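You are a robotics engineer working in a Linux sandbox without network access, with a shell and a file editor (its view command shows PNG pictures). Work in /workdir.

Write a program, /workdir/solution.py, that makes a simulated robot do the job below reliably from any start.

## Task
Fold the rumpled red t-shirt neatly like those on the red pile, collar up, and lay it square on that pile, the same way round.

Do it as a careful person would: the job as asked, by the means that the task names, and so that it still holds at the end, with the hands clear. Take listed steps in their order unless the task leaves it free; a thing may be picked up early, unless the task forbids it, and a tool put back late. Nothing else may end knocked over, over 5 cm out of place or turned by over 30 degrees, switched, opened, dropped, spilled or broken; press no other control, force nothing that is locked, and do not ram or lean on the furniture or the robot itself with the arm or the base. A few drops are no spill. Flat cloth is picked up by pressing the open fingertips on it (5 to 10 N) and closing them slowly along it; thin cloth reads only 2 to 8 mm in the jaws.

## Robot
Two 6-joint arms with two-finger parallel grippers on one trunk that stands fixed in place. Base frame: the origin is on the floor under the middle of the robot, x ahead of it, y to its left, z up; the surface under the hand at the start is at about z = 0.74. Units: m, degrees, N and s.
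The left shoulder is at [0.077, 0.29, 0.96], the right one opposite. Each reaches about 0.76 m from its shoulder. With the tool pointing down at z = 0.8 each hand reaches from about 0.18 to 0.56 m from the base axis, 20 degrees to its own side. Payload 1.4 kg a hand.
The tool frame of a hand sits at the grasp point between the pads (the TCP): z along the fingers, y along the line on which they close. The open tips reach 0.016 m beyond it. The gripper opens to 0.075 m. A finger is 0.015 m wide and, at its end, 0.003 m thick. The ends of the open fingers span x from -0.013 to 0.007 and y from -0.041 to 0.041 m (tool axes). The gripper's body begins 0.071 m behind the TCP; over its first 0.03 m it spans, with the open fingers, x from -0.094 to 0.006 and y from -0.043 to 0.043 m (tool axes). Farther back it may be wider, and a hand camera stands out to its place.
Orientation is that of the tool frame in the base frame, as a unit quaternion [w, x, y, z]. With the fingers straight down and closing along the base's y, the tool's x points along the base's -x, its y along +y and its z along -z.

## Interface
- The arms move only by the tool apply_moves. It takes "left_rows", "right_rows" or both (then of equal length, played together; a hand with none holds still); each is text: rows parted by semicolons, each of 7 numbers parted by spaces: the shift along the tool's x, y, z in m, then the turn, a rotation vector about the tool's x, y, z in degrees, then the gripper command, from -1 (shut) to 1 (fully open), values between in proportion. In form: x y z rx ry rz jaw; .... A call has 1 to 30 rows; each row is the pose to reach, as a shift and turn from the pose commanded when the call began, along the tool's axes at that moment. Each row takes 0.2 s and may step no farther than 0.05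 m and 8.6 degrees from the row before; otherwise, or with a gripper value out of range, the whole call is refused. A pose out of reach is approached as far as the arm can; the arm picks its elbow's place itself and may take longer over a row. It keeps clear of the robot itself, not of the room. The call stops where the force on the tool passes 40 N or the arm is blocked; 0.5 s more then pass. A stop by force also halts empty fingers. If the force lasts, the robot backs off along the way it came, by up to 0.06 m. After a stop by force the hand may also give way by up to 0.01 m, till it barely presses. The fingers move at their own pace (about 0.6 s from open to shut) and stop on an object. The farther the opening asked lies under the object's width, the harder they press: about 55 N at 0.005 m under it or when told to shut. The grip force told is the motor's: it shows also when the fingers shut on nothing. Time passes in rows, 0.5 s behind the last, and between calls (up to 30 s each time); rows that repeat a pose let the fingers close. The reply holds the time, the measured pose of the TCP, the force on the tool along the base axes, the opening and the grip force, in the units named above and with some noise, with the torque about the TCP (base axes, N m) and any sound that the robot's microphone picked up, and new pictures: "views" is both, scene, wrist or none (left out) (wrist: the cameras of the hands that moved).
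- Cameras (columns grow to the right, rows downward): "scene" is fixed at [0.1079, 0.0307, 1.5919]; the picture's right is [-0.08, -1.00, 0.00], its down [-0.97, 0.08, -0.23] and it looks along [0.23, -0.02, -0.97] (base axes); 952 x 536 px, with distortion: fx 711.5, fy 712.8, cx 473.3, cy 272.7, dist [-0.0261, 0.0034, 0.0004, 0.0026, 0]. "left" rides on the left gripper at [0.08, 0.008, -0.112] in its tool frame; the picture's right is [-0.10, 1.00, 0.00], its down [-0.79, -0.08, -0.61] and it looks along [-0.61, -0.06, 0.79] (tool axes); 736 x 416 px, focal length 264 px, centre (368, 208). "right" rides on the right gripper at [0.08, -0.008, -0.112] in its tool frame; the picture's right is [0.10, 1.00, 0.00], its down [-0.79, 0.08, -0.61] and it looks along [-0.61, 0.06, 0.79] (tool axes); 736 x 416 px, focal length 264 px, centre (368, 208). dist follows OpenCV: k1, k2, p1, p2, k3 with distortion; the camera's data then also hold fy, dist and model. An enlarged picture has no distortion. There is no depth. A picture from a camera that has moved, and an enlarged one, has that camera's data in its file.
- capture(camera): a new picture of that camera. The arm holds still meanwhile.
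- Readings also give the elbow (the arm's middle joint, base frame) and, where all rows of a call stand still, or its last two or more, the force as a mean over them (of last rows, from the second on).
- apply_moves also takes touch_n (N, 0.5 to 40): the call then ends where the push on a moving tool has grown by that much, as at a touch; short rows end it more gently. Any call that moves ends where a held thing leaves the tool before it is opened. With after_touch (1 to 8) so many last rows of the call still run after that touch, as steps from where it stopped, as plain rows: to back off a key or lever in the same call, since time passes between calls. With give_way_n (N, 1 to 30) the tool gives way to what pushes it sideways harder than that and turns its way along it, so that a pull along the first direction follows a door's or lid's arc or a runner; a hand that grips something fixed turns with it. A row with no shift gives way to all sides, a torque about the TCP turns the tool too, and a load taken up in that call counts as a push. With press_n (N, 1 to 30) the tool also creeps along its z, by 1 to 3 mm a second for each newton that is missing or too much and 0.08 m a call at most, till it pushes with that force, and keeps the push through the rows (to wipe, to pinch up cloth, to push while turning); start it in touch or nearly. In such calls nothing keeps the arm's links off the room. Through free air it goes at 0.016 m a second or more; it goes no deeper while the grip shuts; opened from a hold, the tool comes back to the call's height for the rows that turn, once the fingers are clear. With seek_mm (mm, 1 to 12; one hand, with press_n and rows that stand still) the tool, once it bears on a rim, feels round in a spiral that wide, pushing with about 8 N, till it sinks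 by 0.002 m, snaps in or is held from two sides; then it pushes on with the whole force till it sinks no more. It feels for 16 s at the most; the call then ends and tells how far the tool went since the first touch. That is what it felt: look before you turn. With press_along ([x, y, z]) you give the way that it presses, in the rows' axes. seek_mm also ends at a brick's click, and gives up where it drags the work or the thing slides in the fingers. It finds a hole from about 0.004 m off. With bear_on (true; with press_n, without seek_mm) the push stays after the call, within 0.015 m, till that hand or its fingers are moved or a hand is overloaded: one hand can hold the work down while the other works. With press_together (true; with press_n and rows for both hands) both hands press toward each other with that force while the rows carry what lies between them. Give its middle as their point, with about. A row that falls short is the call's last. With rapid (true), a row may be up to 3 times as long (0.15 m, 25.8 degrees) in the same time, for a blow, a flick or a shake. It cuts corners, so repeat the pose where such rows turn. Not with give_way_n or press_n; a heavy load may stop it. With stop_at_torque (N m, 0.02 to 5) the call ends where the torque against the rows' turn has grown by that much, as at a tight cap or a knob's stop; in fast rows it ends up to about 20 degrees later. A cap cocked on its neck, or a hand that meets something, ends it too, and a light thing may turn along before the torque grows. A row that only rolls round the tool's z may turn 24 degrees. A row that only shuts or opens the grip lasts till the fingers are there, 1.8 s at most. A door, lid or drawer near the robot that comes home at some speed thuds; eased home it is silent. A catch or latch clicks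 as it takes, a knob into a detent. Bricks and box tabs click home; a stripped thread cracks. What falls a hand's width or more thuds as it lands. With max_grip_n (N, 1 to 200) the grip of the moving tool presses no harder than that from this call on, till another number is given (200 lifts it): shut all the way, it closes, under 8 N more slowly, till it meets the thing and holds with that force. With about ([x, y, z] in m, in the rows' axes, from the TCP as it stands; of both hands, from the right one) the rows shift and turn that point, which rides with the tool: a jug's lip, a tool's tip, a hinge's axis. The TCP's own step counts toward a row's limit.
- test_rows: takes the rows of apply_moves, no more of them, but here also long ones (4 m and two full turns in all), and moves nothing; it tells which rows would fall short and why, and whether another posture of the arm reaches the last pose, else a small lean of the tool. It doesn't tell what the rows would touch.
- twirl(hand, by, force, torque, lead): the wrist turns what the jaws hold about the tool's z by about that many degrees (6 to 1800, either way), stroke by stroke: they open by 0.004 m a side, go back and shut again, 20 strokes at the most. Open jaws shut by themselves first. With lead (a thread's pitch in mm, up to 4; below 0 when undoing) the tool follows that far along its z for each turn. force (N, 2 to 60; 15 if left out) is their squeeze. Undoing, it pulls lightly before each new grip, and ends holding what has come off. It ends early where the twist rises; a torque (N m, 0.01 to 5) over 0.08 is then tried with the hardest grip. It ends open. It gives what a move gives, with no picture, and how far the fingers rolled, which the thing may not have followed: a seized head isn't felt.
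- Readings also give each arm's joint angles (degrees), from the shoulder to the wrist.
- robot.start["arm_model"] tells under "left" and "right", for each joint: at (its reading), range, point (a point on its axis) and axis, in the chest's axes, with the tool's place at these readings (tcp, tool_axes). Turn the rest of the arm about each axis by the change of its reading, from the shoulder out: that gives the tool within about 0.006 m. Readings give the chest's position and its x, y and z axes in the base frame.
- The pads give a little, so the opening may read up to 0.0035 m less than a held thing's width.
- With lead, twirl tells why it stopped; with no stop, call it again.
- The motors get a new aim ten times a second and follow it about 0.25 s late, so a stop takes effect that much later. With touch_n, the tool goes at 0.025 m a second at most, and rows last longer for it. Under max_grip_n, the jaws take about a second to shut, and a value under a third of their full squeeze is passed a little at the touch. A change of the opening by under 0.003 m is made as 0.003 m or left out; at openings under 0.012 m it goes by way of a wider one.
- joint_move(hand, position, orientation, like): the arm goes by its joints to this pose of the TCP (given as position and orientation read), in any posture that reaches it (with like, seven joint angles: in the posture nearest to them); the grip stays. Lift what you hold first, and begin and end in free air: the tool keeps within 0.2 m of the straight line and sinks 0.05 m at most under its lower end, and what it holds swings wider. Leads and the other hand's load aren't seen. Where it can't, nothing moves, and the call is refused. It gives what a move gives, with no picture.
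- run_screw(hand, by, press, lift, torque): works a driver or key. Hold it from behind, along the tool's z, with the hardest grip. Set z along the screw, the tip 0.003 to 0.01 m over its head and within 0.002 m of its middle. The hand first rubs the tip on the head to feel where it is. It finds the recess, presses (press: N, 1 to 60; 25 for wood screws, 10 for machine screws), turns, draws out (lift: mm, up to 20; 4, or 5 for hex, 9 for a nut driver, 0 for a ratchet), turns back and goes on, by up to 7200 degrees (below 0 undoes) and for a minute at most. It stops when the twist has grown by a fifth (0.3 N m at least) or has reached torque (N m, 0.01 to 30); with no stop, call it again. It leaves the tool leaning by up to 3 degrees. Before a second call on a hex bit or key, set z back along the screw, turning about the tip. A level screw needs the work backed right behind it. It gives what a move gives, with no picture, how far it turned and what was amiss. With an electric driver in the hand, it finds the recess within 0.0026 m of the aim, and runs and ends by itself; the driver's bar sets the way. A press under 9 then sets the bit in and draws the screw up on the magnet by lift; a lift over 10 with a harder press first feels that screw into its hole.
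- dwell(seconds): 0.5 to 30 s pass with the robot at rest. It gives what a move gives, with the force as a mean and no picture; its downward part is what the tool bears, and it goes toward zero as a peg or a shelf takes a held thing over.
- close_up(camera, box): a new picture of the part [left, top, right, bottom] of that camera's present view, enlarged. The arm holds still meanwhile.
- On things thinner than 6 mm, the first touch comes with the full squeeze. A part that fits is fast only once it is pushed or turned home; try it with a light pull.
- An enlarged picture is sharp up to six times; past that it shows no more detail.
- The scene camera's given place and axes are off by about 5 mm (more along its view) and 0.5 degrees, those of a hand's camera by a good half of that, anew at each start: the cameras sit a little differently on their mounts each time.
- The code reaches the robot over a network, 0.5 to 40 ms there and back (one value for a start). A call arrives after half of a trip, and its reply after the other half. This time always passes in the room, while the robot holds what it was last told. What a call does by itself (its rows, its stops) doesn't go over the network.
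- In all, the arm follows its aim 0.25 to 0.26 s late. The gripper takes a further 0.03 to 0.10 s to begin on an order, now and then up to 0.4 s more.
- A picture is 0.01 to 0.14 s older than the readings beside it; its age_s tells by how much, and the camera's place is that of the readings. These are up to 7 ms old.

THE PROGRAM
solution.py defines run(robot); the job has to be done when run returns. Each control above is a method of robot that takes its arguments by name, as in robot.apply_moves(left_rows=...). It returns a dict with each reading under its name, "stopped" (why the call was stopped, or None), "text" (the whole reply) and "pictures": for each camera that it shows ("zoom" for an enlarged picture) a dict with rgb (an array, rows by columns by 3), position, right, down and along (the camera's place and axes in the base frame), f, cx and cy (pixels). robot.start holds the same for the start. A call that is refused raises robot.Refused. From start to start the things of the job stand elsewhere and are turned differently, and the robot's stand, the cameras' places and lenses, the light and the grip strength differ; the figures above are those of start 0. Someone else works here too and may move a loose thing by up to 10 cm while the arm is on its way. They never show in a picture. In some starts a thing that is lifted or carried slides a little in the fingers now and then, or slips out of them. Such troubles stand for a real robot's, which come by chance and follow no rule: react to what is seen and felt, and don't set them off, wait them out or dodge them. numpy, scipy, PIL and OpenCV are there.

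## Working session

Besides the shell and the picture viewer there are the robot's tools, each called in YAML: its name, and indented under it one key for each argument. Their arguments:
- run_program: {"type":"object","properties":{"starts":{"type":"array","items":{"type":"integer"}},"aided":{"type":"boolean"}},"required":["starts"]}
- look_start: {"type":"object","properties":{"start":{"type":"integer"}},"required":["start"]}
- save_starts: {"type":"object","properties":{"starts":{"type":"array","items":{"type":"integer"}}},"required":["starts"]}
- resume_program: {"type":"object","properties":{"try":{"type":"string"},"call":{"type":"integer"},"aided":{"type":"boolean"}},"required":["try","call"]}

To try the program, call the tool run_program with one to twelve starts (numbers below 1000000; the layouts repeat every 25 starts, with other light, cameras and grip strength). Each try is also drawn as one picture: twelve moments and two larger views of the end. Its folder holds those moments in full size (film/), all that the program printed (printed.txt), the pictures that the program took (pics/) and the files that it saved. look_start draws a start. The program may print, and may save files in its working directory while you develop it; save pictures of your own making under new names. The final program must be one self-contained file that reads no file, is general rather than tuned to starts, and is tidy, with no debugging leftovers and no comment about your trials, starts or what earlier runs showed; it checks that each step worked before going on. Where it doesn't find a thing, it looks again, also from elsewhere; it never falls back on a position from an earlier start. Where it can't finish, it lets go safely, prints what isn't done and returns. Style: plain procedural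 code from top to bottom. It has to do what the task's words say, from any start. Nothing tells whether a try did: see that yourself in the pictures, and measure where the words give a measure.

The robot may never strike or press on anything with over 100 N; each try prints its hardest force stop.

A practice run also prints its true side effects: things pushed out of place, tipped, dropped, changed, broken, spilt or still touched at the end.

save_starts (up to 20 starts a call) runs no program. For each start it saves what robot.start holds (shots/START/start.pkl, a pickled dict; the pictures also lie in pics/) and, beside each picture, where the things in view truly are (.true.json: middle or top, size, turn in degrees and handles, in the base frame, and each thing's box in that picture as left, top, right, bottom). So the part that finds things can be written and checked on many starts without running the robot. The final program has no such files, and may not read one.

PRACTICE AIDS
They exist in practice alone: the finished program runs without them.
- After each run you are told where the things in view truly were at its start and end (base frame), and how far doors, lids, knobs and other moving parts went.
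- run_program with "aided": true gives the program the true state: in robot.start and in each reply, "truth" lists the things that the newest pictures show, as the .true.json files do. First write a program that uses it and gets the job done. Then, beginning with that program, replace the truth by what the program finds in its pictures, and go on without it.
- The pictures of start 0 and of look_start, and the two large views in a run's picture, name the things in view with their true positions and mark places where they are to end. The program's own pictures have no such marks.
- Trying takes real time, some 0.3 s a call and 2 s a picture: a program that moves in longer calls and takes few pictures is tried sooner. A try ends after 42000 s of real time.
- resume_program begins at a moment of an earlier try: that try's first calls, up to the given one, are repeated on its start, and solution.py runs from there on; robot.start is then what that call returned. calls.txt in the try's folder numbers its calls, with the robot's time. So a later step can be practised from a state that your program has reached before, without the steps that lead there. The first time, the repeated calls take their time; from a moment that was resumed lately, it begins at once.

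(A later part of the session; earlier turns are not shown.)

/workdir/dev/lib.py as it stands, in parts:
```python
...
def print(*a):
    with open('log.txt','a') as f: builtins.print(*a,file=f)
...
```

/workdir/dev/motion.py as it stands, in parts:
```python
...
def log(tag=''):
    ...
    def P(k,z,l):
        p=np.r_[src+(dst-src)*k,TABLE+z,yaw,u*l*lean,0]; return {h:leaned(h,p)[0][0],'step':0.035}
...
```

View /workdir/pics/a.png

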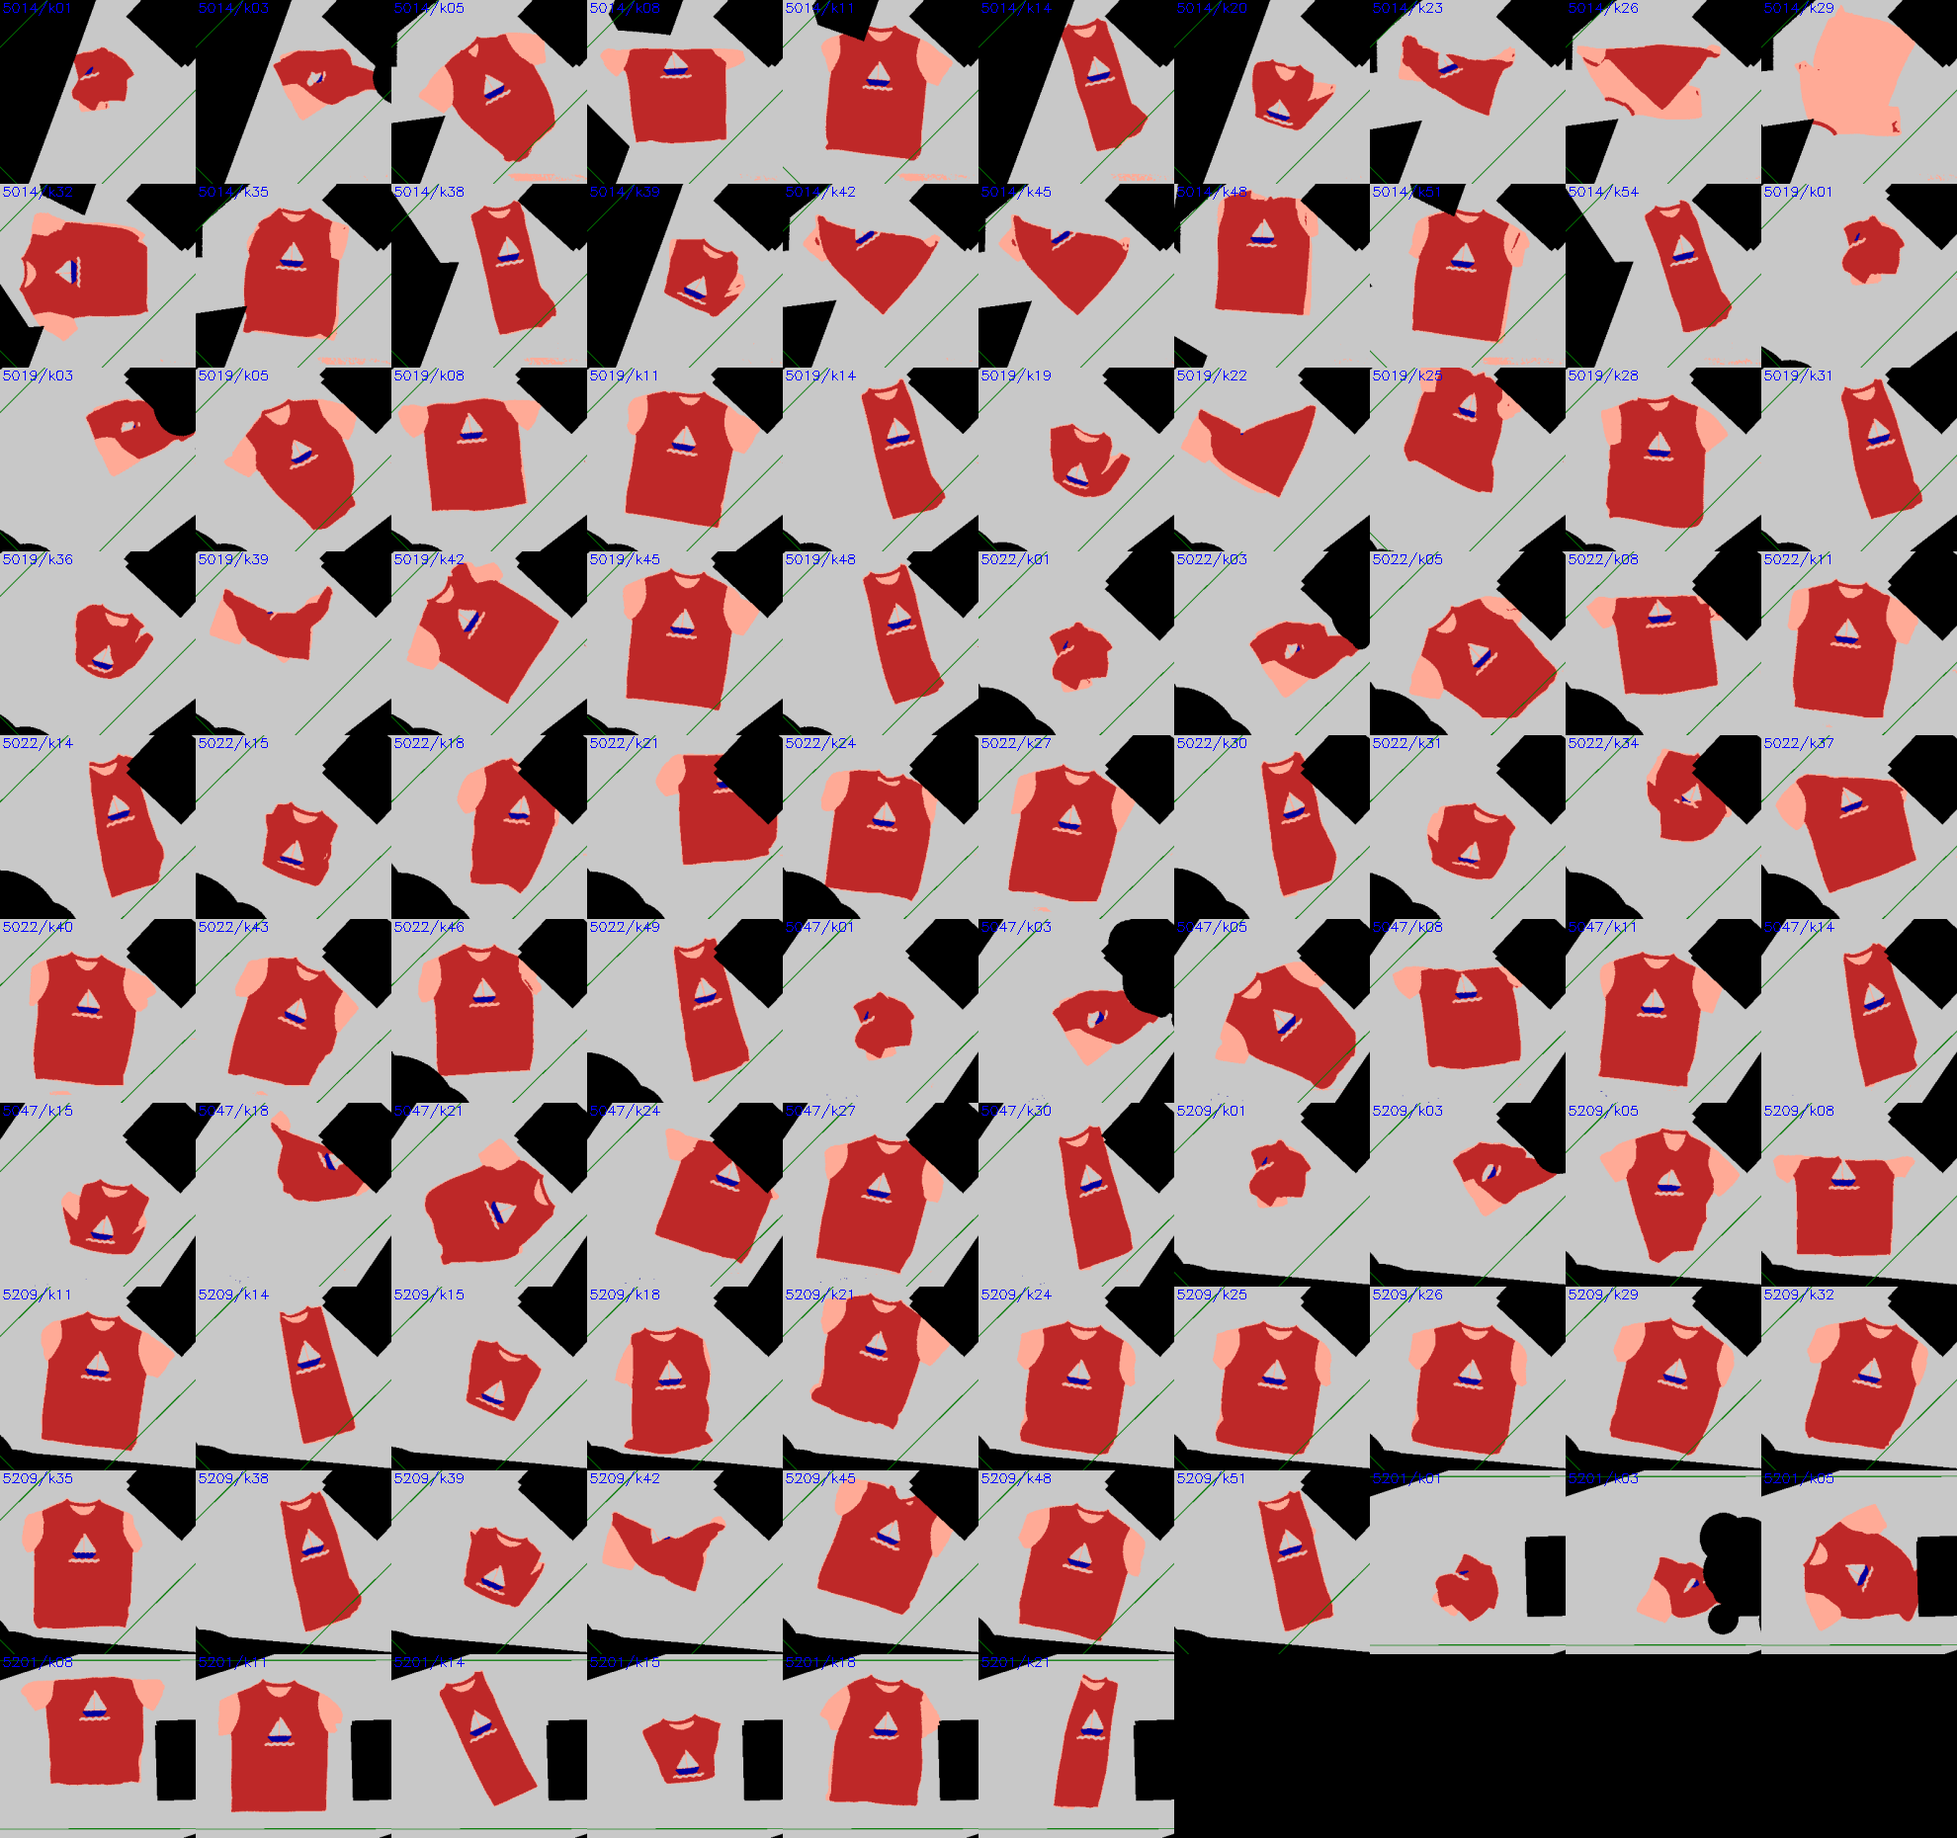

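```bash
cd /workdir && cat > dev/sf.py <<'E'
"sf.py globs: per side fold: the hem hand's pinch and end pose, and the strip's widths"
import re,glob,sys,numpy as np
np.set_printoptions(precision=0,suppress=True,linewidth=200)
rx=re.compile(r"\|([lr]) \[([^\]]*)\] \[([^\]]*)\] e=\[([^\]]*)\] F=\[([^\]]*)\] w=([\d.]+)")
f=lambda s:np.array([float(x) for x in s.replace(',',' ').split()])
wrap=lambda a,p=180:(a+p/2)%p-p/2
for p in sum([sorted(glob.glob(f'/workdir/runs/{g}/log.txt')) for g in sys.argv[1:]],[]):
    on=False
    for l in open(p):
        m=re.search(r"\] (SIDES|HEM|CUFFS|OPEN|SHAKE|DRAW|ONTO|TAKE|DOUBLE|strip\?)",l)
        if m and m.group(1)=='SIDES': on=True; fr=f(re.search(r'SIDES \[([^\]]*)\]',l).group(1)); P={'l':[],'r':[]}; continue
        if m and on:
            on=False
            w=f(re.search(r'widths \[([^\]]*)\]',l).group(1))*1000 if m.group(1)=='strip?' else None
            if w is None or w[-4]>230 or not P['l']: continue
            out=[]
            for h in 'lr':
                R=P[h]; pin=[(a,b) for a,b in zip(R,R[1:]) if a[4]>0.016 and b[4]<0.012]
                if not pin: break
                q,b=pin[-1]; d=np.array([np.cos(np.radians(fr[2])),np.sin(np.radians(fr[2]))]); end=[r for r in R if r[4]<0.012][-1]
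                out.append(((q[0][:2]-fr[:2])@d,h,f"{h} n{len(pin)} skew {wrap(q[1][0]-fr[2]):3.0f}{'F' if abs(q[1][0]-fr[2])>90 else ' '} lean {q[1][1:]@d:3.0f} z {(q[0][2]-.74)*1e3:2.0f} ez {q[2][2]:2.0f} w {b[4]*1e3:.1f} end z {(end[0][2]-.74)*1e3:2.0f} {end[1]}",end[0]))
            if len(out)==2:
                out.sort(key=lambda o:o[0]); a=out[1][3]-out[0][3]; hd=np.degrees(np.arctan2(a[1],a[0]))
                print(p.split('start')[1][:4],out[0][2],f'hd {hd:.0f} span {np.linalg.norm(a)*1e3:.0f}',w[[0,1,2,3,5,-2]].astype(int))
        if on:
            for h,pos,ang,e,F,w in rx.findall(l): P[h].append((f(pos),f(ang),f(e),f(F),float(w)))
E
python3 dev/sf.py '048_*' '049_*' '050_*' '057_*' '058_*'
```

```text
1306 r n2 skew   0  lean -15 z  3 ez  3 w 4.8 end z 17 [7. 1. 0.] hd 8 span 367 [189 191 188 183 174 163]
1309 l n1 skew  -0  lean -16 z  7 ez  5 w 5.5 end z 21 [-62.   1.  -1.] hd -60 span 387 [170 170 172 172 171 162]
1312 r n1 skew  -1  lean  -5 z  4 ez  4 w 3.6 end z 19 [22.  1. -0.] hd 23 span 387 [158 164 164 165 166 170]
1702 l n2 skew  12  lean   0 z 224 ez  4 w 0.0 end z 229 [-124.   20.   30.] hd -121 span 369 [159 162 164 164 164 169]
1715 r n1 skew  -0  lean   0 z  3 ez  4 w 3.2 end z 16 [13.  1. -9.] hd 15 span 386 [158 159 159 160 163 162]
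1715 l n1 skew   0  lean -10 z  6 ez  4 w 4.0 end z 22 [-10.   0.  -0.] hd -15 span 383 [170 169 166 167 169 165]
2008 r n1 skew  -1  lean  -6 z  2 ez  2 w 3.4 end z 14 [15.  0.  1.] hd 15 span 378 [160 161 163 163 163 159]
2013 l n1 skew   1  lean -16 z  3 ez  3 w 2.9 end z 16 [-10.  -9.  -0.] hd -7 span 392 [169 169 167 165 164 155]
2013 l n1 skew  -0  lean -15 z  3 ez  3 w 2.8 end z 17 [-10.   0.  10.] hd -7 span 397 [163 165 164 163 162 159]
2014 l n1 skew  -0  lean -22 z  8 ez  6 w 3.1 end z 24 [-62.   1.  -1.] hd -60 span 384 [193 184 184 183 184 163]
2014 l n2 skew   0  lean -21 z  8 ez  6 w 4.7 end z 26 [-62.   1.  -0.] hd -60 span 368 [ 51 180 173 182 193 167]
2014 l n1 skew   0  lean -22 z  8 ez  6 w 2.8 end z 23 [-61.   1.  -1.] hd -60 span 373 [155 167 181 191 199 190]
2020 r n2 skew   0  lean  -5 z  4 ez  4 w 3.6 end z 19 [22. -0.  1.] hd 22 span 378 [164 166 171 171 173 168]
2020 l n1 skew  -0  lean   1 z  4 ez  4 w 3.6 end z 19 [-11.   0.  -0.] hd -15 span 394 [161 158 165 166 168 172]
2020 l n1 skew  -0  lean   0 z -1 ez  4 w 4.0 end z 13 [-26.   1.  -0.] hd -23 span 393 [149 145 146 147 150 162]
2022 l n1 skew  -1  lean -16 z  0 ez  3 w 3.1 end z 12 [-56.   1.  -1.] hd -52 span 354 [163 163 167 169 163 140]
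2022 l n2 skew  -0  lean -16 z  0 ez  1 w 6.8 end z 12 [-55.   1.  -0.] hd -53 span 353 [163 173 176 177 176 156]
3009 l n1 skew  -0  lean -16 z  6 ez  4 w 3.1 end z 22 [-63.   1.  -1.] hd -59 span 392 [178 181 178 176 171 160]
3014 l n1 skew   0  lean -16 z  6 ez  4 w 3.2 end z 20 [-64.   1.  -1.] hd -60 span 388 [175 176 172 168 163 151]
3014 l n1 skew   0  lean -21 z  8 ez  6 w 3.0 end z 24 [-64.   1.  -1.] hd -60 span 387 [170 174 175 175 170 164]
3014 l n1 skew  -1  lean -16 z  6 ez  4 w 3.4 end z 21 [-63.   1.  -1.] hd -59 span 380 [163 165 166 164 161 153]
3019 r n2 skew   0  lean  26 z 12 ez 10 w 3.0 end z 29 [29.  0. 10.] hd 30 span 389 [186 196 191 185 171 153]
3020 r n1 skew  -0  lean -11 z  4 ez  4 w 3.1 end z 20 [13.  0.  1.] hd 13 span 392 [165 167 169 169 163 155]
3022 l n2 skew  16  lean   0 z 220 ez -0 w 0.0 end z 291 [-45.  10.  40.] hd -74 span 474 [161 162 162 159 154 138]
3711 r n1 skew  -0  lean  -5 z  4 ez  4 w 3.5 end z 19 [13.  1.  1.] hd 15 span 374 [172 173 171 168 163 159]
3711 r n1 skew   1  lean  -5 z  4 ez  4 w 3.1 end z 18 [15.  1.  1.] hd 15 span 379 [162 162 162 161 160 161]
4109 r n1 skew -30  lean -22 z  7 ez  5 w 2.8 end z 22 [-15.   0.   1.] hd 15 span 382 [176 182 176 173 170 178]
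4114 r n1 skew -29  lean -29 z 22 ez 20 w 3.0 end z 33 [-15.   1.   1.] hd 15 span 374 [154 165 163 161 159 156]
4119 r n2 skew -43F lean -30 z 17 ez 15 w 3.4 end z 32 [152.  -9.  11.] hd 13 span 377 [196 195 180 180 175 166]
4122 r n2 skew -30  lean -32 z 11 ez  9 w 3.2 end z 29 [-14.   1.   1.] hd 15 span 387 [190 195 181 180 175 163]
4134 r n1 skew -30  lean -17 z  6 ez  4 w 3.6 end z 21 [-17.   0.   0.] hd 15 span 380 [171 170 171 170 165 171]
4134 l n1 skew   0F lean -31 z -2 ez  4 w 3.2 end z 11 [120.   0.  -1.] hd -59 span 381 [161 172 173 178 183 190]
4147 r n2 skew -30  lean -33 z 11 ez  9 w 3.5 end z 30 [-15.   0.   1.] hd 15 span 387 [213 217 193 192 186 168]
4147 l n2 skew -15F lean -40 z 10 ez  8 w 4.3 end z 28 [108.   1.  -0.] hd -61 span 390 [164 186 184 172 177 178]
5014 r n2 skew -45F lean -29 z 24 ez 10 w 3.0 end z 30 [150. -39.  21.] hd 15 span 369 [165 197 182 165 160 157]
5014 l n2 skew  17  lean   0 z 219 ez -1 w 0.0 end z 308 [-57.  40.  40.] hd -146 span 471 [203 203 191 174 170 171]
5014 l n2 skew  24  lean   0 z 219 ez -1 w 0.0 end z 307 [-57.  40.  40.] hd -146 span 479 [180 172 163 164 161 158]
5019 r n3 skew -45F lean -29 z 19 ez  5 w 2.5 end z 32 [151. -30.  20.] hd 14 span 376 [191 184 172 166 166 163]
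5019 r n1 skew -44  lean -22 z 15 ez  5 w 3.5 end z 31 [-29. -30.  20.] hd 14 span 387 [187 188 180 183 179 163]
5019 r n1 skew -45F lean -25 z 17 ez  6 w 3.0 end z 32 [152. -30.  21.] hd 13 span 373 [180 177 171 168 166 160]
5022 r n3 skew -30  lean -31 z 15 ez  4 w 3.3 end z 34 [-10. -30.  20.] hd 15 span 382 [180 197 210 203 189 177]
5022 r n2 skew -30  lean -32 z 11 ez  5 w 3.3 end z 25 [-15. -30.  11.] hd 15 span 387 [190 200 204 199 180 171]
5022 r n1 skew -46  lean -14 z  5 ez  5 w 3.3 end z 20 [-32.  -9.  11.] hd 16 span 377 [197 199 195 189 181 172]
5047 r n2 skew -30  lean -32 z 11 ez  5 w 3.2 end z 32 [-14. -30.  11.] hd 15 span 380 [182 189 201 198 188 167]
5047 r n2 skew -31  lean -28 z 10 ez  5 w 3.5 end z 27 [-12. -30.  11.] hd 15 span 388 [188 190 187 181 176 159]
5201 r n1 skew -15  lean  -9 z  3 ez  4 w 3.2 end z 19 [  6. -10.   1.] hd 21 span 369 [162 160 160 160 160 159]
5201 l n1 skew   0  lean  -5 z  3 ez  3 w 3.2 end z 15 [-6. -9. -0.] hd -6 span 384 [151 154 157 157 155 141]
5209 r n1 skew -30  lean -18 z  6 ez  5 w 3.5 end z 20 [-15. -20.  10.] hd 15 span 386 [185 179 174 173 169 154]
5209 r n1 skew -44  lean -21 z  8 ez  6 w 4.2 end z 24 [-29. -19.  21.] hd 15 span 378 [198 205 195 186 182 169]
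5209 r n1 skew -30  lean -26 z  7 ez  5 w 3.2 end z 23 [-13. -29.  11.] hd 15 span 380 [176 175 169 165 162 163]
```

```bash
cd /workdir; ls; ls src dev; wc -l src/*; ls runs | tail -20
```

```text
dev
pics
runs
shots
solution.py
src
start0
dev:
__pycache__
build.sh
cal.py
cv.py
dry.py
ed.py
edge.py
edge2.py
exp_head.py
f
fin.py
hv.py
jv.py
jz.py
l.sh
land.py
last.py
last.sh
lib.py
lv.py
mis.py
mock.py
mocks.sh
motion.py
pick.py
pin.py
sf.py
sheet.py
st.py
steps.sh
sv.py
tilt.py
tilt2.py
touch.py
u.py
x.sh
xv.py
xx.sh
z.py

src:
a_head.py
b_arm.py
c_move.py
d_see.py
e_find.py
f_plan.py
g_steps.py
  122 src/a_head.py
  124 src/b_arm.py
  174 src/c_move.py
  177 src/d_see.py
  190 src/e_find.py
  235 src/f_plan.py
  437 src/g_steps.py
 1459 total
050_start3022
050_start3711
051_start3014
052_start3014
053_start3014
054_start3014
055_start3014
056_start3014
057_start4109
057_start4114
057_start4119
057_start4122
057_start4134
057_start4147
058_start5014
058_start5019
058_start5022
058_start5047
058_start5201
058_start5209
```

```bash
cd /workdir; cat src/a_head.py src/b_arm.py src/c_move.py
```

```text
"""Folds the rumpled t-shirt like those on the pile and lays it on that pile.

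The shirt is opened and smoothed by hanging it from both hands and drawing it onto the table: by its
cuffs, then by its hem. Hung from one fold line and laid down to and fro, it becomes a strip with
both sides turned under. Lifted across its middle, the strip doubles, and so it is laid on the pile.
Every step is chosen from a fresh look at the shirt, so a step that fails is made good.
"""
import cv2
import numpy as np
from scipy.spatial import cKDTree
from scipy.spatial.transform import Rotation

# The robot. A pose is: fingertip x, y, z, yaw, lean toward x, lean toward y, opening.
HANDS = ("left", "right")
SIDE = {"left": 1, "right": -1}
BASE = {"left": np.array([0.06, 0.3, 0.96]), "right": np.array([0.06, -0.3, 0.96])}
JOINT_LOW = np.array([-148, -88, 20, -88, 2, -118])
JOINT_HIGH = np.array([173, 118, 175, 88, 178, 118])
RADII = np.array([0.015, 0.035, 0.06, 0.025, 0.04, 0.04, 0.05, 0.045, 0.055, 0.065, 0.05])
TIP = 0.017
EMPTY_JAWS = 0.0012
HEM_LAYERS = 0.0021
TWO_LAYERS = 0.0028
THREE_LAYERS = 0.0042
PARKS = {"left": (0.2, 0.56), "right": (0.14, -0.58)}
TURNS = np.arange(-3, 4) * 0.75
LEANS = np.array([(x, y) for x in range(-80, 81, 10) for y in range(-80, 81, 10) if np.hypot(x, y) < 87], float)

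# The table and the shirts. Places on a shirt are reckoned from the hull of its printed boat.
TABLE = 0.74
TABLE_SIZE = np.array([0.55, 0.9])
PILE_TO_TABLE_MIDDLE = (0.06, 0.3)
PILE_HEIGHT = 0.042
FOLDED_SIZE = np.array([0.222, 0.182])
HALF_BODY = 0.157
STRIP_WIDTH = 0.164
SIDE_FOLD = 0.076
LAST_FOLD = -0.037
MOST_MISS = 0.025
MOST_STICKING_OUT = 0.015
MOST_CREASE = 0.06
HULL_TO_MIDDLE = 0.08
PRINT_AREA = 0.0036
MOST_ROUNDS = 36

# Ways to lay down cloth that hangs from both hands, reckoned from where the hands end: (toward the
# cloth, to the left). A path's places are: toward the cloth, height, and how much higher one hand is.
BY_CORNERS = {"span": 0.37, "path": [(0.325, 0.4, 0.04), (0.28, 0.32, 0.04), (0.1, 0.125, 0.02), (0, 0.03, -0.02)],
              "covers": [(-0.03, 0.2), (-0.01, -0.18), (0.1, -0.18), (0.22, 0.19), (0.22, -0.1), (0.35, 0)]}
BY_CUFFS = {"span": 0.42, "path": [(0.33, 0.36, 0), (0.31, 0.29, 0), (0.08, 0.09, 0), (0, 0.02, 0)],
            "covers": [(q, k * t) for q, t in ((-0.06, 0.05), (-0.04, 0.21), (0.05, 0.22), (0.17, 0.16), (0.3, 0.15)) for k in (1, -1)]}
BY_HEM = {"span": 0.29, "path": [(0.435, 0.44, 0), (0.415, 0.395, 0), (0.21, 0.21, 0), (0.06, 0.06, 0), (0, 0.014, 0)],
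          "covers": [(q, k * t) for q, t in ((0, 0.14), (0.12, 0.16), (0.25, 0.2), (0.35, 0.18), (0.4, 0.06)) for k in (1, -1)]}
BY_RIM = dict(BY_CUFFS, span=0.44, path=[(0.35, 0.43, 0), (0.33, 0.32, 0), (0.08, 0.09, 0), (0, 0.02, 0)])
BY_FOLD = {"span": 0.11, "path": [(0.21, 0.3, 0), (0.205, 0.19, 0), (0.03, 0.05, 0), (0, 0.02, 0)],
           "covers": [(q, t) for q in (-0.04, 0.09, 0.22) for t in (-0.13, 0.13)]}
TO_AND_FRO = {"span": 0.38, "path": [(-0.03, 0.335, 0), (-0.025, 0.293, 0), (0.116, 0.153, 0), (0.21, 0.141, 0),
                                     (0.146, 0.136, 0), (0.035, 0.045, 0), (0, 0.018, 0)],
              "covers": [(q, t) for q in (-0.025, 0.17) for t in np.linspace(-0.22, 0.22, 9)]}
ONTO_PILE = [(0.115, 0.275), (0.112, 0.228), (0.03, 0.168), (-0.052, 0.088), (-0.086, 0.054)]

# Charts are views from straight above, in which each cell holds what is seen there.
CELL = 0.002
GRID = np.stack(np.meshgrid(np.arange(0.1, 0.95, CELL), np.arange(-0.8, 0.8, CELL), indexing="ij"), -1)
UNSEEN, OTHER, BLUE, PALE, RED = range(5)

state = {}
import os, re, time, pickle  # dbg
np.set_printoptions(precision=3, suppress=True, linewidth=200)  # dbg
T0 = time.time()  # dbg
def dbg(*a): print(f"[{time.time()-T0:.0f}|{state['reply'].get('time_s')}]", *a, file=open("log.txt", "a"))  # dbg
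def which(): return int(re.search(r"start(\d+)", os.getcwd()).group(1))  # dbg
def V(name): return {**dict(redo=0, once=0, strip=0), **VARIANTS.get(int(os.environ.get("VAR", which() // 100 % 10)), {})}[name]  # dbg
VARIANTS = {7: dict(redo=1), 1: dict(once=1), 2: dict(strip=1, once=1)}  # dbg
def keep(name, **k): state["kept"] = state.get("kept", 0) + 1; pickle.dump(dict(k, state={a: b for a, b in state.items() if a not in ("robot", "last", "steps")}), open(f"k{state['kept']:02d}_{name}.pkl", "wb"))  # dbg


# ---------------------------------------------------------------- plane geometry

def unit(v):
    v = np.asarray(v, float)
    return v / (length(v)[..., None] + 1e-12)


def length(v):
    return np.sqrt(np.einsum("...i,...i", v, v))


def way(angle):
    return np.stack([np.cos(np.radians(angle)), np.sin(np.radians(angle))], -1)


def heading(v):
    return np.degrees(np.arctan2(v[..., 1], v[..., 0]))


def wrap(angle, period=360):
    return (angle + period / 2) % period - period / 2


def into(frame, points):
    """Points as (ahead, to the left) in a frame, which is (x, y, heading)."""
    return (points - frame[:2]) @ way([frame[2], frame[2] + 90]).T


def out_of(frame, points):
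    return frame[:2] + np.asarray(points) @ way([frame[2], frame[2] + 90])


def ahead_of(frame, by):
    return np.r_[out_of(frame, [by, 0]), frame[2]]


def inside(frame, size, points):
    """How far the points lie inside the rectangle of that size around the frame."""
    margins = size / 2 - np.abs(into(frame, points))
    return np.minimum(margins[..., 0], margins[..., 1])


def bearing(hand, point):
    return heading(point[..., :2] - BASE[hand][:2])


# ---------------------------------------------------------------- the arms' postures

def tool_axes(poses):
    angles = np.radians(np.atleast_2d(poses)[:, 3:6])
    zero = np.zeros(len(angles))
    lean = Rotation.from_rotvec(np.c_[angles[:, 2], -angles[:, 1], zero])
    yaw = Rotation.from_rotvec(np.c_[zero, zero, angles[:, 0]])
    return lean.as_matrix() @ yaw.as_matrix() * [-1, 1, -1]


def measured(hand):
    reply = state["reply"]
    axes = Rotation.from_quat(np.roll(reply[hand + "_orientation"], -1)).as_matrix()
    lean = unit(axes[:2, 2]) * np.degrees(np.arccos(np.clip(-axes[2, 2], -1, 1)))
    pose = np.r_[reply[hand + "_position"] + TIP * axes[:, 2], 0, lean, reply[hand + "_width"]]
    yaw = -heading((tool_axes(pose)[0].T @ axes)[:, 0])
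    pose[3] = bearing(hand, pose) + wrap(yaw - bearing(hand, pose))
    return pose


def arm_shape(hand, poses):
    """The room left in the joints, as a length, and the centres of balls that cover hand and arm."""
    poses = np.atleast_2d(poses)
    axes, tip, up = tool_axes(poses), poses[:, :3], np.array([0, 0, 1.0])
    wrist = tip - axes @ [0.044, 0, 0.1665 + TIP]
    out = unit((wrist - BASE[hand]) * [1, 1, 0])
    across = np.cross(up, out)
    pitch = np.arctan2((axes[:, :, 2] * out).sum(1), axes[:, 2, 2]) % (2 * np.pi)
    link = out * np.sin(pitch)[:, None] + up * np.cos(pitch)[:, None]
    motor = np.cross(link, across)
    shoulder, knuckle = BASE[hand] + 0.02 * out, wrist - 0.0738 * link
    span = length(knuckle - shoulder)
    bend = np.arccos(np.clip((span**2 - 0.264**2 - 0.2522**2) / (2 * 0.264 * 0.2522), -1, 1))
    swing = np.arctan2(((knuckle - shoulder) * out).sum(1), knuckle[:, 2] - shoulder[:, 2])
    swing -= np.arctan2(0.2522 * np.sin(bend), 0.264 + 0.2522 * np.cos(bend))
    elbow = shoulder + 0.264 * (out * np.sin(swing)[:, None] + up * np.cos(swing)[:, None])
    roll = np.arctan2(-(axes[:, :, 1] * motor).sum(1), -(axes[:, :, 0] * motor).sum(1))
    joints = np.degrees(np.c_[-SIDE[hand] * np.arctan2(out[:, 1], out[:, 0]), swing, bend + 0.24,
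                              pitch - swing - bend - 0.24, np.arccos((axes[:, :, 2] * across).sum(1)), roll])
    slack = np.minimum(np.minimum(joints - JOINT_LOW, JOINT_HIGH - joints).min(1) / 500, 0.512 - span)
    balls = [tip + axes @ p for p in ([0, 0, -0.015], [-0.02, 0, -0.06], [-0.044, 0, -0.105], [0.08, 0, -0.133])]
    balls += [wrist, wrist + 0.062 * motor] + [knuckle + k * (elbow - knuckle) for k in (0, 0.33, 0.66, 1)]
    return slack, np.stack(balls + [(elbow + shoulder) / 2], 1)


def from_wall(points):
    """How far points lie before the wall behind the table. Till the table is found, the arms stay near."""
    if "table" not in state:
        return 0.62 - points[..., 0]
    return TABLE_SIZE[0] / 2 - (points[..., :2] - state["table"][:2]) @ way(state["table"][2])


def clearance(hand, poses):
    """How far each pose is from a joint's end, the wall, the table, the pile and the robot's own body."""
    slack, balls = arm_shape(hand, poses)
    wall = from_wall(balls) - RADII - 0.015
    trunk = length(np.maximum(np.abs(balls) - [0.163, 0.42, 0.85], 0)) - RADII
    table = balls[:, 2:, 2] - TABLE - RADII[2:] * 0.8
    if "pile" in state:
        beside = np.maximum(-inside(state["pile"], FOLDED_SIZE, balls[:, 2:, :2] - state["offset"]), 0)
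        table = np.minimum(table, np.hypot(beside, balls[:, 2:, 2] - TABLE - PILE_HEIGHT) - RADII[2:])
    posts = balls[:, :6, None] - list(BASE.values())
    posts[..., 2] = np.maximum(posts[..., 2] - 0.2, 0)
    posts = length(posts).min(2) - RADII[:6] - 0.055
    return np.minimum(slack, np.concatenate([wall, trunk, table, posts], 1).min(1))


def arms_apart(left, right):
    """The gaps between two arms, given as their balls. Elbows get more room, as they lag when the hands rise."""
    radii = RADII + 0.02 * (np.arange(len(RADII)) > 7)
    return (length(left[..., :, None, :] - right[..., None, :, :]) - radii - radii[:, None]).min((-2, -1))


def leaned(hand, poses, room=0.004):
    """The poses, each with the least further lean that makes it reachable."""
    further = np.arange(-60, 96, 5.0)
    tries = np.repeat(poses[:, None], len(further), 1)
    tries[..., 4:6] += further[:, None] * way(bearing(hand, poses))[:, None]
    found = clearance(hand, tries.reshape(-1, 7)).reshape(len(poses), -1)
    return tries[np.arange(len(poses)), np.argmax(np.minimum(found, room) - np.abs(further) * 2e-5, 1)]


def postures(hand, wish, level, before, give):
    """Poses at the wished fingertip place, with their costs. Level ones set both fingertips down at once.

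    However a hand leans, its jaws are to close across the wished yaw, give or take so many degrees.
    """
    usual = bearing(hand, wish) if before is None else before[hand][3]
    wish = np.r_[wish[:3], usual + wrap(wish[3] - usual), wish[4:]]
    yaws = wish[3] + give * TURNS
    leans = np.arange(-35, 41, 5.0)[:, None] * way(yaws)[:, None] if level else np.tile(LEANS, (len(yaws), 1, 1))
    poses = np.tile(wish, (*leans.shape[:2], 1))
    poses[..., 3], poses[..., 4:6] = yaws[:, None], leans
    poses = poses.reshape(-1, 7)
    cost = length((poses - wish)[:, 3:6] / [give, 35, 35]) ** 2
    askew = poses[:, 3] - heading(poses[:, 4:6])
    roll = wrap(heading(way(askew) * np.c_[np.cos(np.radians(length(poses[:, 4:6]))), np.ones(len(poses))]) - askew)
    poses[:, 3] += roll
    cost += (roll / 40) ** 2 + np.maximum(0.015 - clearance(hand, poses), 0) * 1500
    cost += np.maximum(np.abs(poses[:, 3] - bearing(hand, wish)) - 120, 0)
    if before is not None:
        cost += length((poses - before[hand])[:, 4:6] / 70) ** 2
    best = np.argsort(cost)[:70]
    return poses[best], cost[best]


def stance(wishes, level=False, before=None, give=20):
    """Reachable poses for one hand or both, as like the wished ones as may be, and how awkward they are."""
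    poses, costs = zip(*[postures(hand, wishes[hand], level, before, give) if hand in wishes else (state[hand][None], np.zeros(1))
                         for hand in HANDS])
    gap = arms_apart(arm_shape("left", poses[0])[1][:, None], arm_shape("right", poses[1])[1])
    cost = costs[0][:, None] + costs[1] + np.maximum(0.015 - gap, 0) * 1500
    best = np.unravel_index(np.argmin(cost), cost.shape)
    return {hand: choices[k] for hand, choices, k in zip(HANDS, poses, best) if hand in wishes}, cost[best]


def stances(all_wishes, give=20):
    """The legs of a move through these wishes, with postures that follow smoothly on one another."""
    legs = [present()]
    for wishes in all_wishes:
        legs.append(dict(stance(wishes, before=legs[-1], give=give)[0], step=0.04))
    return legs[1:]


# ---------------------------------------------------------------- moving

def play(paths, rapid=False):
    """Sends the hands along their paths, a pose a row. Tells whether they got to the end."""
    for hand, path in paths.items():  # dbg
        if clearance(hand, path).min() < 0: dbg("!! tight", hand, path[clearance(hand, path).argmin()], clearance(hand, path).min().round(3))  # dbg
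    if least_gap(paths) < 0.003: dbg("!! arms", least_gap(paths).round(3))  # dbg
    for first in range(0, len(next(iter(paths.values()))), 30):
        rows = {}
        for hand, path in paths.items():
            part = np.vstack([state[hand], path[first:first + 30]])
            axes = tool_axes(part)
            tcp = part[:, :3] - TIP * axes[:, :, 2]
            turn = np.degrees(Rotation.from_matrix(axes[0].T @ axes).as_rotvec())
            numbers = np.c_[(tcp - tcp[0]) @ axes[0], turn, np.clip(part[:, 6] / 0.0375 - 1, -1, 1)]
            rows[hand + "_rows"] = ";".join(" ".join(f"{v:.5f}" for v in row) for row in numbers[1:])
        try:
            reply = state["reply"] = state["robot"].apply_moves(rapid=rapid, **rows)
        except state["robot"].Refused as refusal:
            print("A move was refused:", refusal)
            return False
        cut_short = reply["stopped"] or "out of reach" in reply["text"] or "now the measured one" in reply["text"]
        for hand, path in paths.items():
            end = path[first:first + 30][-1]
            state[hand] = np.r_[measured(hand)[:6], state[hand][6]] if cut_short else end
        dbg("   ", *[f"|{h[0]} {measured(h)[:3]} {measured(h)[3:6].round()} e={((measured(h) - state[h])[:3] * 1000).round()} F={reply[h + '_contact_force']} w={reply[h + '_width']}" for h in paths], [l for l in reply["text"].split("\n") if l and not l.startswith(("time_s", "left_", "right_", "chest", "left joints", "right joints"))] or "")  # dbg
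        if cut_short:
            return False
    return True


def route(legs):
    """Cuts legs into rows. A leg maps hands to their next poses, and may give the "step" of a row."""
    paths = {hand: [state[hand]] for hand in HANDS if any(hand in leg for leg in legs)}
    limits = []
    for leg in legs:
        step = leg.get("step", 0.044)
        turn = 7.5 * max(step / 0.044, 1)
        ways = {hand: leg.get(hand, path[-1]) - path[-1] for hand, path in paths.items()}
        count = int(max(max(length(w[:3]) / step, length(w[3:6]) / turn) for w in ways.values()) + 0.99) or 1
        limits += [1.1 * turn] * count
        for hand, path in paths.items():
            path.extend(leaned(hand, path[-1] + np.outer(np.arange(1, count + 1) / count, ways[hand])))
    turns = [Rotation.from_matrix(tool_axes(path)) for path in paths.values()]
    parts = (np.degrees(np.max([(t[:-1].inv() * t[1:]).magnitude() for t in turns], 0)) // limits + 1).astype(int)
    times = np.concatenate([k + np.arange(1, n + 1) / n for k, n in enumerate(parts)])
    return {hand: np.stack([np.interp(times, np.arange(len(path)), column) for column in np.transpose(path)], 1)
            for hand, path in paths.items()}


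def least_gap(paths):
    return arms_apart(*[arm_shape(hand, paths.get(hand, state[hand]))[1] for hand in HANDS]).min()


def move(*legs):
    return play(route(legs))


def pose_at(point, height, yaw, opening=0.0, lean=(0, 0)):
    """A pose over a place on the charts, which lie a little off from where the hands reckon they are."""
    if inside(state["pile"], FOLDED_SIZE, point) > -0.02 and height > 0:
        height = max(height, PILE_HEIGHT + 0.012)
    point = point - max(0.035 - from_wall(point), 0) * way(state["table"][2])
    return np.r_[point + state["offset"], TABLE + height, yaw, lean, opening]


def raised(poses, by, opening=None):
    return {hand: np.r_[p[:2], p[2] + by, p[3:6], p[6] if opening is None else opening] for hand, p in poses.items()}


def present(hands=HANDS):
    return {hand: state[hand] for hand in hands}


def travel(goals, first=()):
    """Swings empty hands round their shoulders to the goals, clear above all that lies on the table."""
    legs = [{} for _ in range(4)]
    for hand, goal in goals.items():
        ends = np.array([first[-1].get(hand, state[hand]) if first else state[hand], goal])
        radii, angles = length(ends[:, :2] - BASE[hand][:2]), bearing(hand, ends)
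        far = length(ends[1, :2] - ends[0, :2]) > 0.06
        for leg, share, least in zip(legs, (0, 0.33, 0.67, 1), (0.1, 0.15, 0.15, 0.1)):
            blend = np.array([1 - share, share])
            leg[hand] = blend @ ends
            leg[hand][:3] = *(BASE[hand][:2] + blend @ radii * way(blend @ angles)), max(leg[hand][2], TABLE + least * far)
    found = []
    for order in ([HANDS], [["left"], ["right"]], [["right"], ["left"]])[:2 * len(goals) - 1]:
        swing = [dict({h: leg[h] for h in hands if h in leg}, step=0.075) for hands in order for leg in legs]
        found.append(route([*first, *swing, goals]))
        if least_gap(found[-1]) > 0.003:
            break
    return play(max(found, key=lambda paths: round(least_gap(paths), 3)), rapid=True)


def unwind(hand, goal):
    """Brings an arm that is caught in a wrong posture to the goal by its joints."""
    robot, axes = state["robot"], tool_axes(goal)[0]
    try:
        state["reply"] = robot.joint_move(hand=hand, position=(goal[:3] - TIP * axes[:, 2]).tolist(), like=list(robot.start[hand + "_joint angles"]),
                                          orientation=np.roll(Rotation.from_matrix(axes).as_quat(), 1).tolist())
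        dbg("!! unwound", hand, measured(hand), goal, state["reply"]["text"])  # dbg
        state[hand] = np.r_[(measured(hand) if state["reply"]["stopped"] else goal)[:6], state[hand][6]]
    except robot.Refused as refusal:
        print("A move was refused:", refusal)


def park(first=()):
    """Takes both arms out of the scene camera's view of the table."""
    goals = {}
    for hand in HANDS:
        place = np.array(PARKS[hand])
        if length(state[hand][:2] - place) > 0.02:
            roll = np.clip(state[hand][3] - bearing(hand, place), -70, 70)
            goals[hand] = np.r_[place, TABLE + 0.22, bearing(hand, place) + roll, 0, 0, 0.035]
    if goals and not travel(goals, first):
        for hand, goal in goals.items():
            if not travel({hand: goal}):
                unwind(hand, goal)
    for hand in goals:
        if length((measured(hand) - state[hand])[:6] / [1, 1, 1, 300, 300, 300]) > 0.02:
            dbg("!! resync", hand, measured(hand) - state[hand])  # dbg
            state[hand] = np.r_[measured(hand)[:6], state[hand][6]]


def let_go():
    """Opens the fingers a little where they are, draws them out of the cloth and parks the arms."""
    shut = present([hand for hand in HANDS if state[hand][6] == 0])
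    legs = [raised(shut, by, 0.028) for by in (0.003, 0.006, 0.055) if shut]
    for hand in shut:
        legs[-1][hand][:2] -= 0.04 * tool_axes(shut[hand])[0, :2, 2]
    park(legs)


def holds(hand):
    return state[hand][6] == 0 and EMPTY_JAWS < state["reply"][hand + "_width"] < 0.02


def pinch(goals, force):
    """Presses the open fingertips on the cloth at the goals and shuts them along it. Gives the heights of the touches."""
    lags = {hand: (measured(hand) - state[hand])[2] for hand in goals}
    lags = {hand: lag - np.clip(lag, -0.002, 0.002) for hand, lag in lags.items()}
    close = {hand: goal + np.eye(7)[2] * (0.002 + 0.0003 * length(goal[4:6])) for hand, goal in goals.items()}
    if not move(raised(goals, 0.026), dict(close, step=0.0075)):
        return {}
    for _ in range(9):
        pushes = {h: state["reply"][h + "_contact_force"][2] + 1500 * ((measured(h) - state[h])[2] - lags[h]) for h in goals}
        deeper = {h: state[h] - np.eye(7)[2] * np.clip((force - pushes[h]) / 2500, 0.002, 0.005) for h in goals if pushes[h] < force}
        if not deeper or not move(deeper):
            break
    heights = {hand: measured(hand)[2] - TABLE for hand in goals}
    shut = raised(present(goals), -0.001, 0)
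    for pose in shut.values():
        pose[:2] -= 0.002 * way(pose[3])
    move(shut, shut, raised(shut, 0.002))
    if any(state["reply"][hand + "_width"] > 0.009 for hand in goals):
        move(raised(present(goals), 0, 0))
    return heights


def between(left, right):
    """The true way from the right fingertips to the left ones, given the hands' poses."""
    return (left - right)[:3] - state["bias"]["left"] + state["bias"]["right"]


def tauten(most):
    """Draws the hands apart till the cloth between them holds them back, and gives their distance."""
    while True:
        across, span = between(state["left"], state["right"]), length(between(*map(measured, HANDS)))
        apart = {hand: state[hand] + np.r_[SIDE[hand] * 0.01 * unit(across), 0, 0, 0, 0] for hand in HANDS}
        apart = {hand: pose for hand, pose in apart.items() if from_wall(pose[:2] - state["offset"]) > 0.03}
        if length(across) - span > 0.009 or length(across) > most or not apart or not move(apart):
            return span
```

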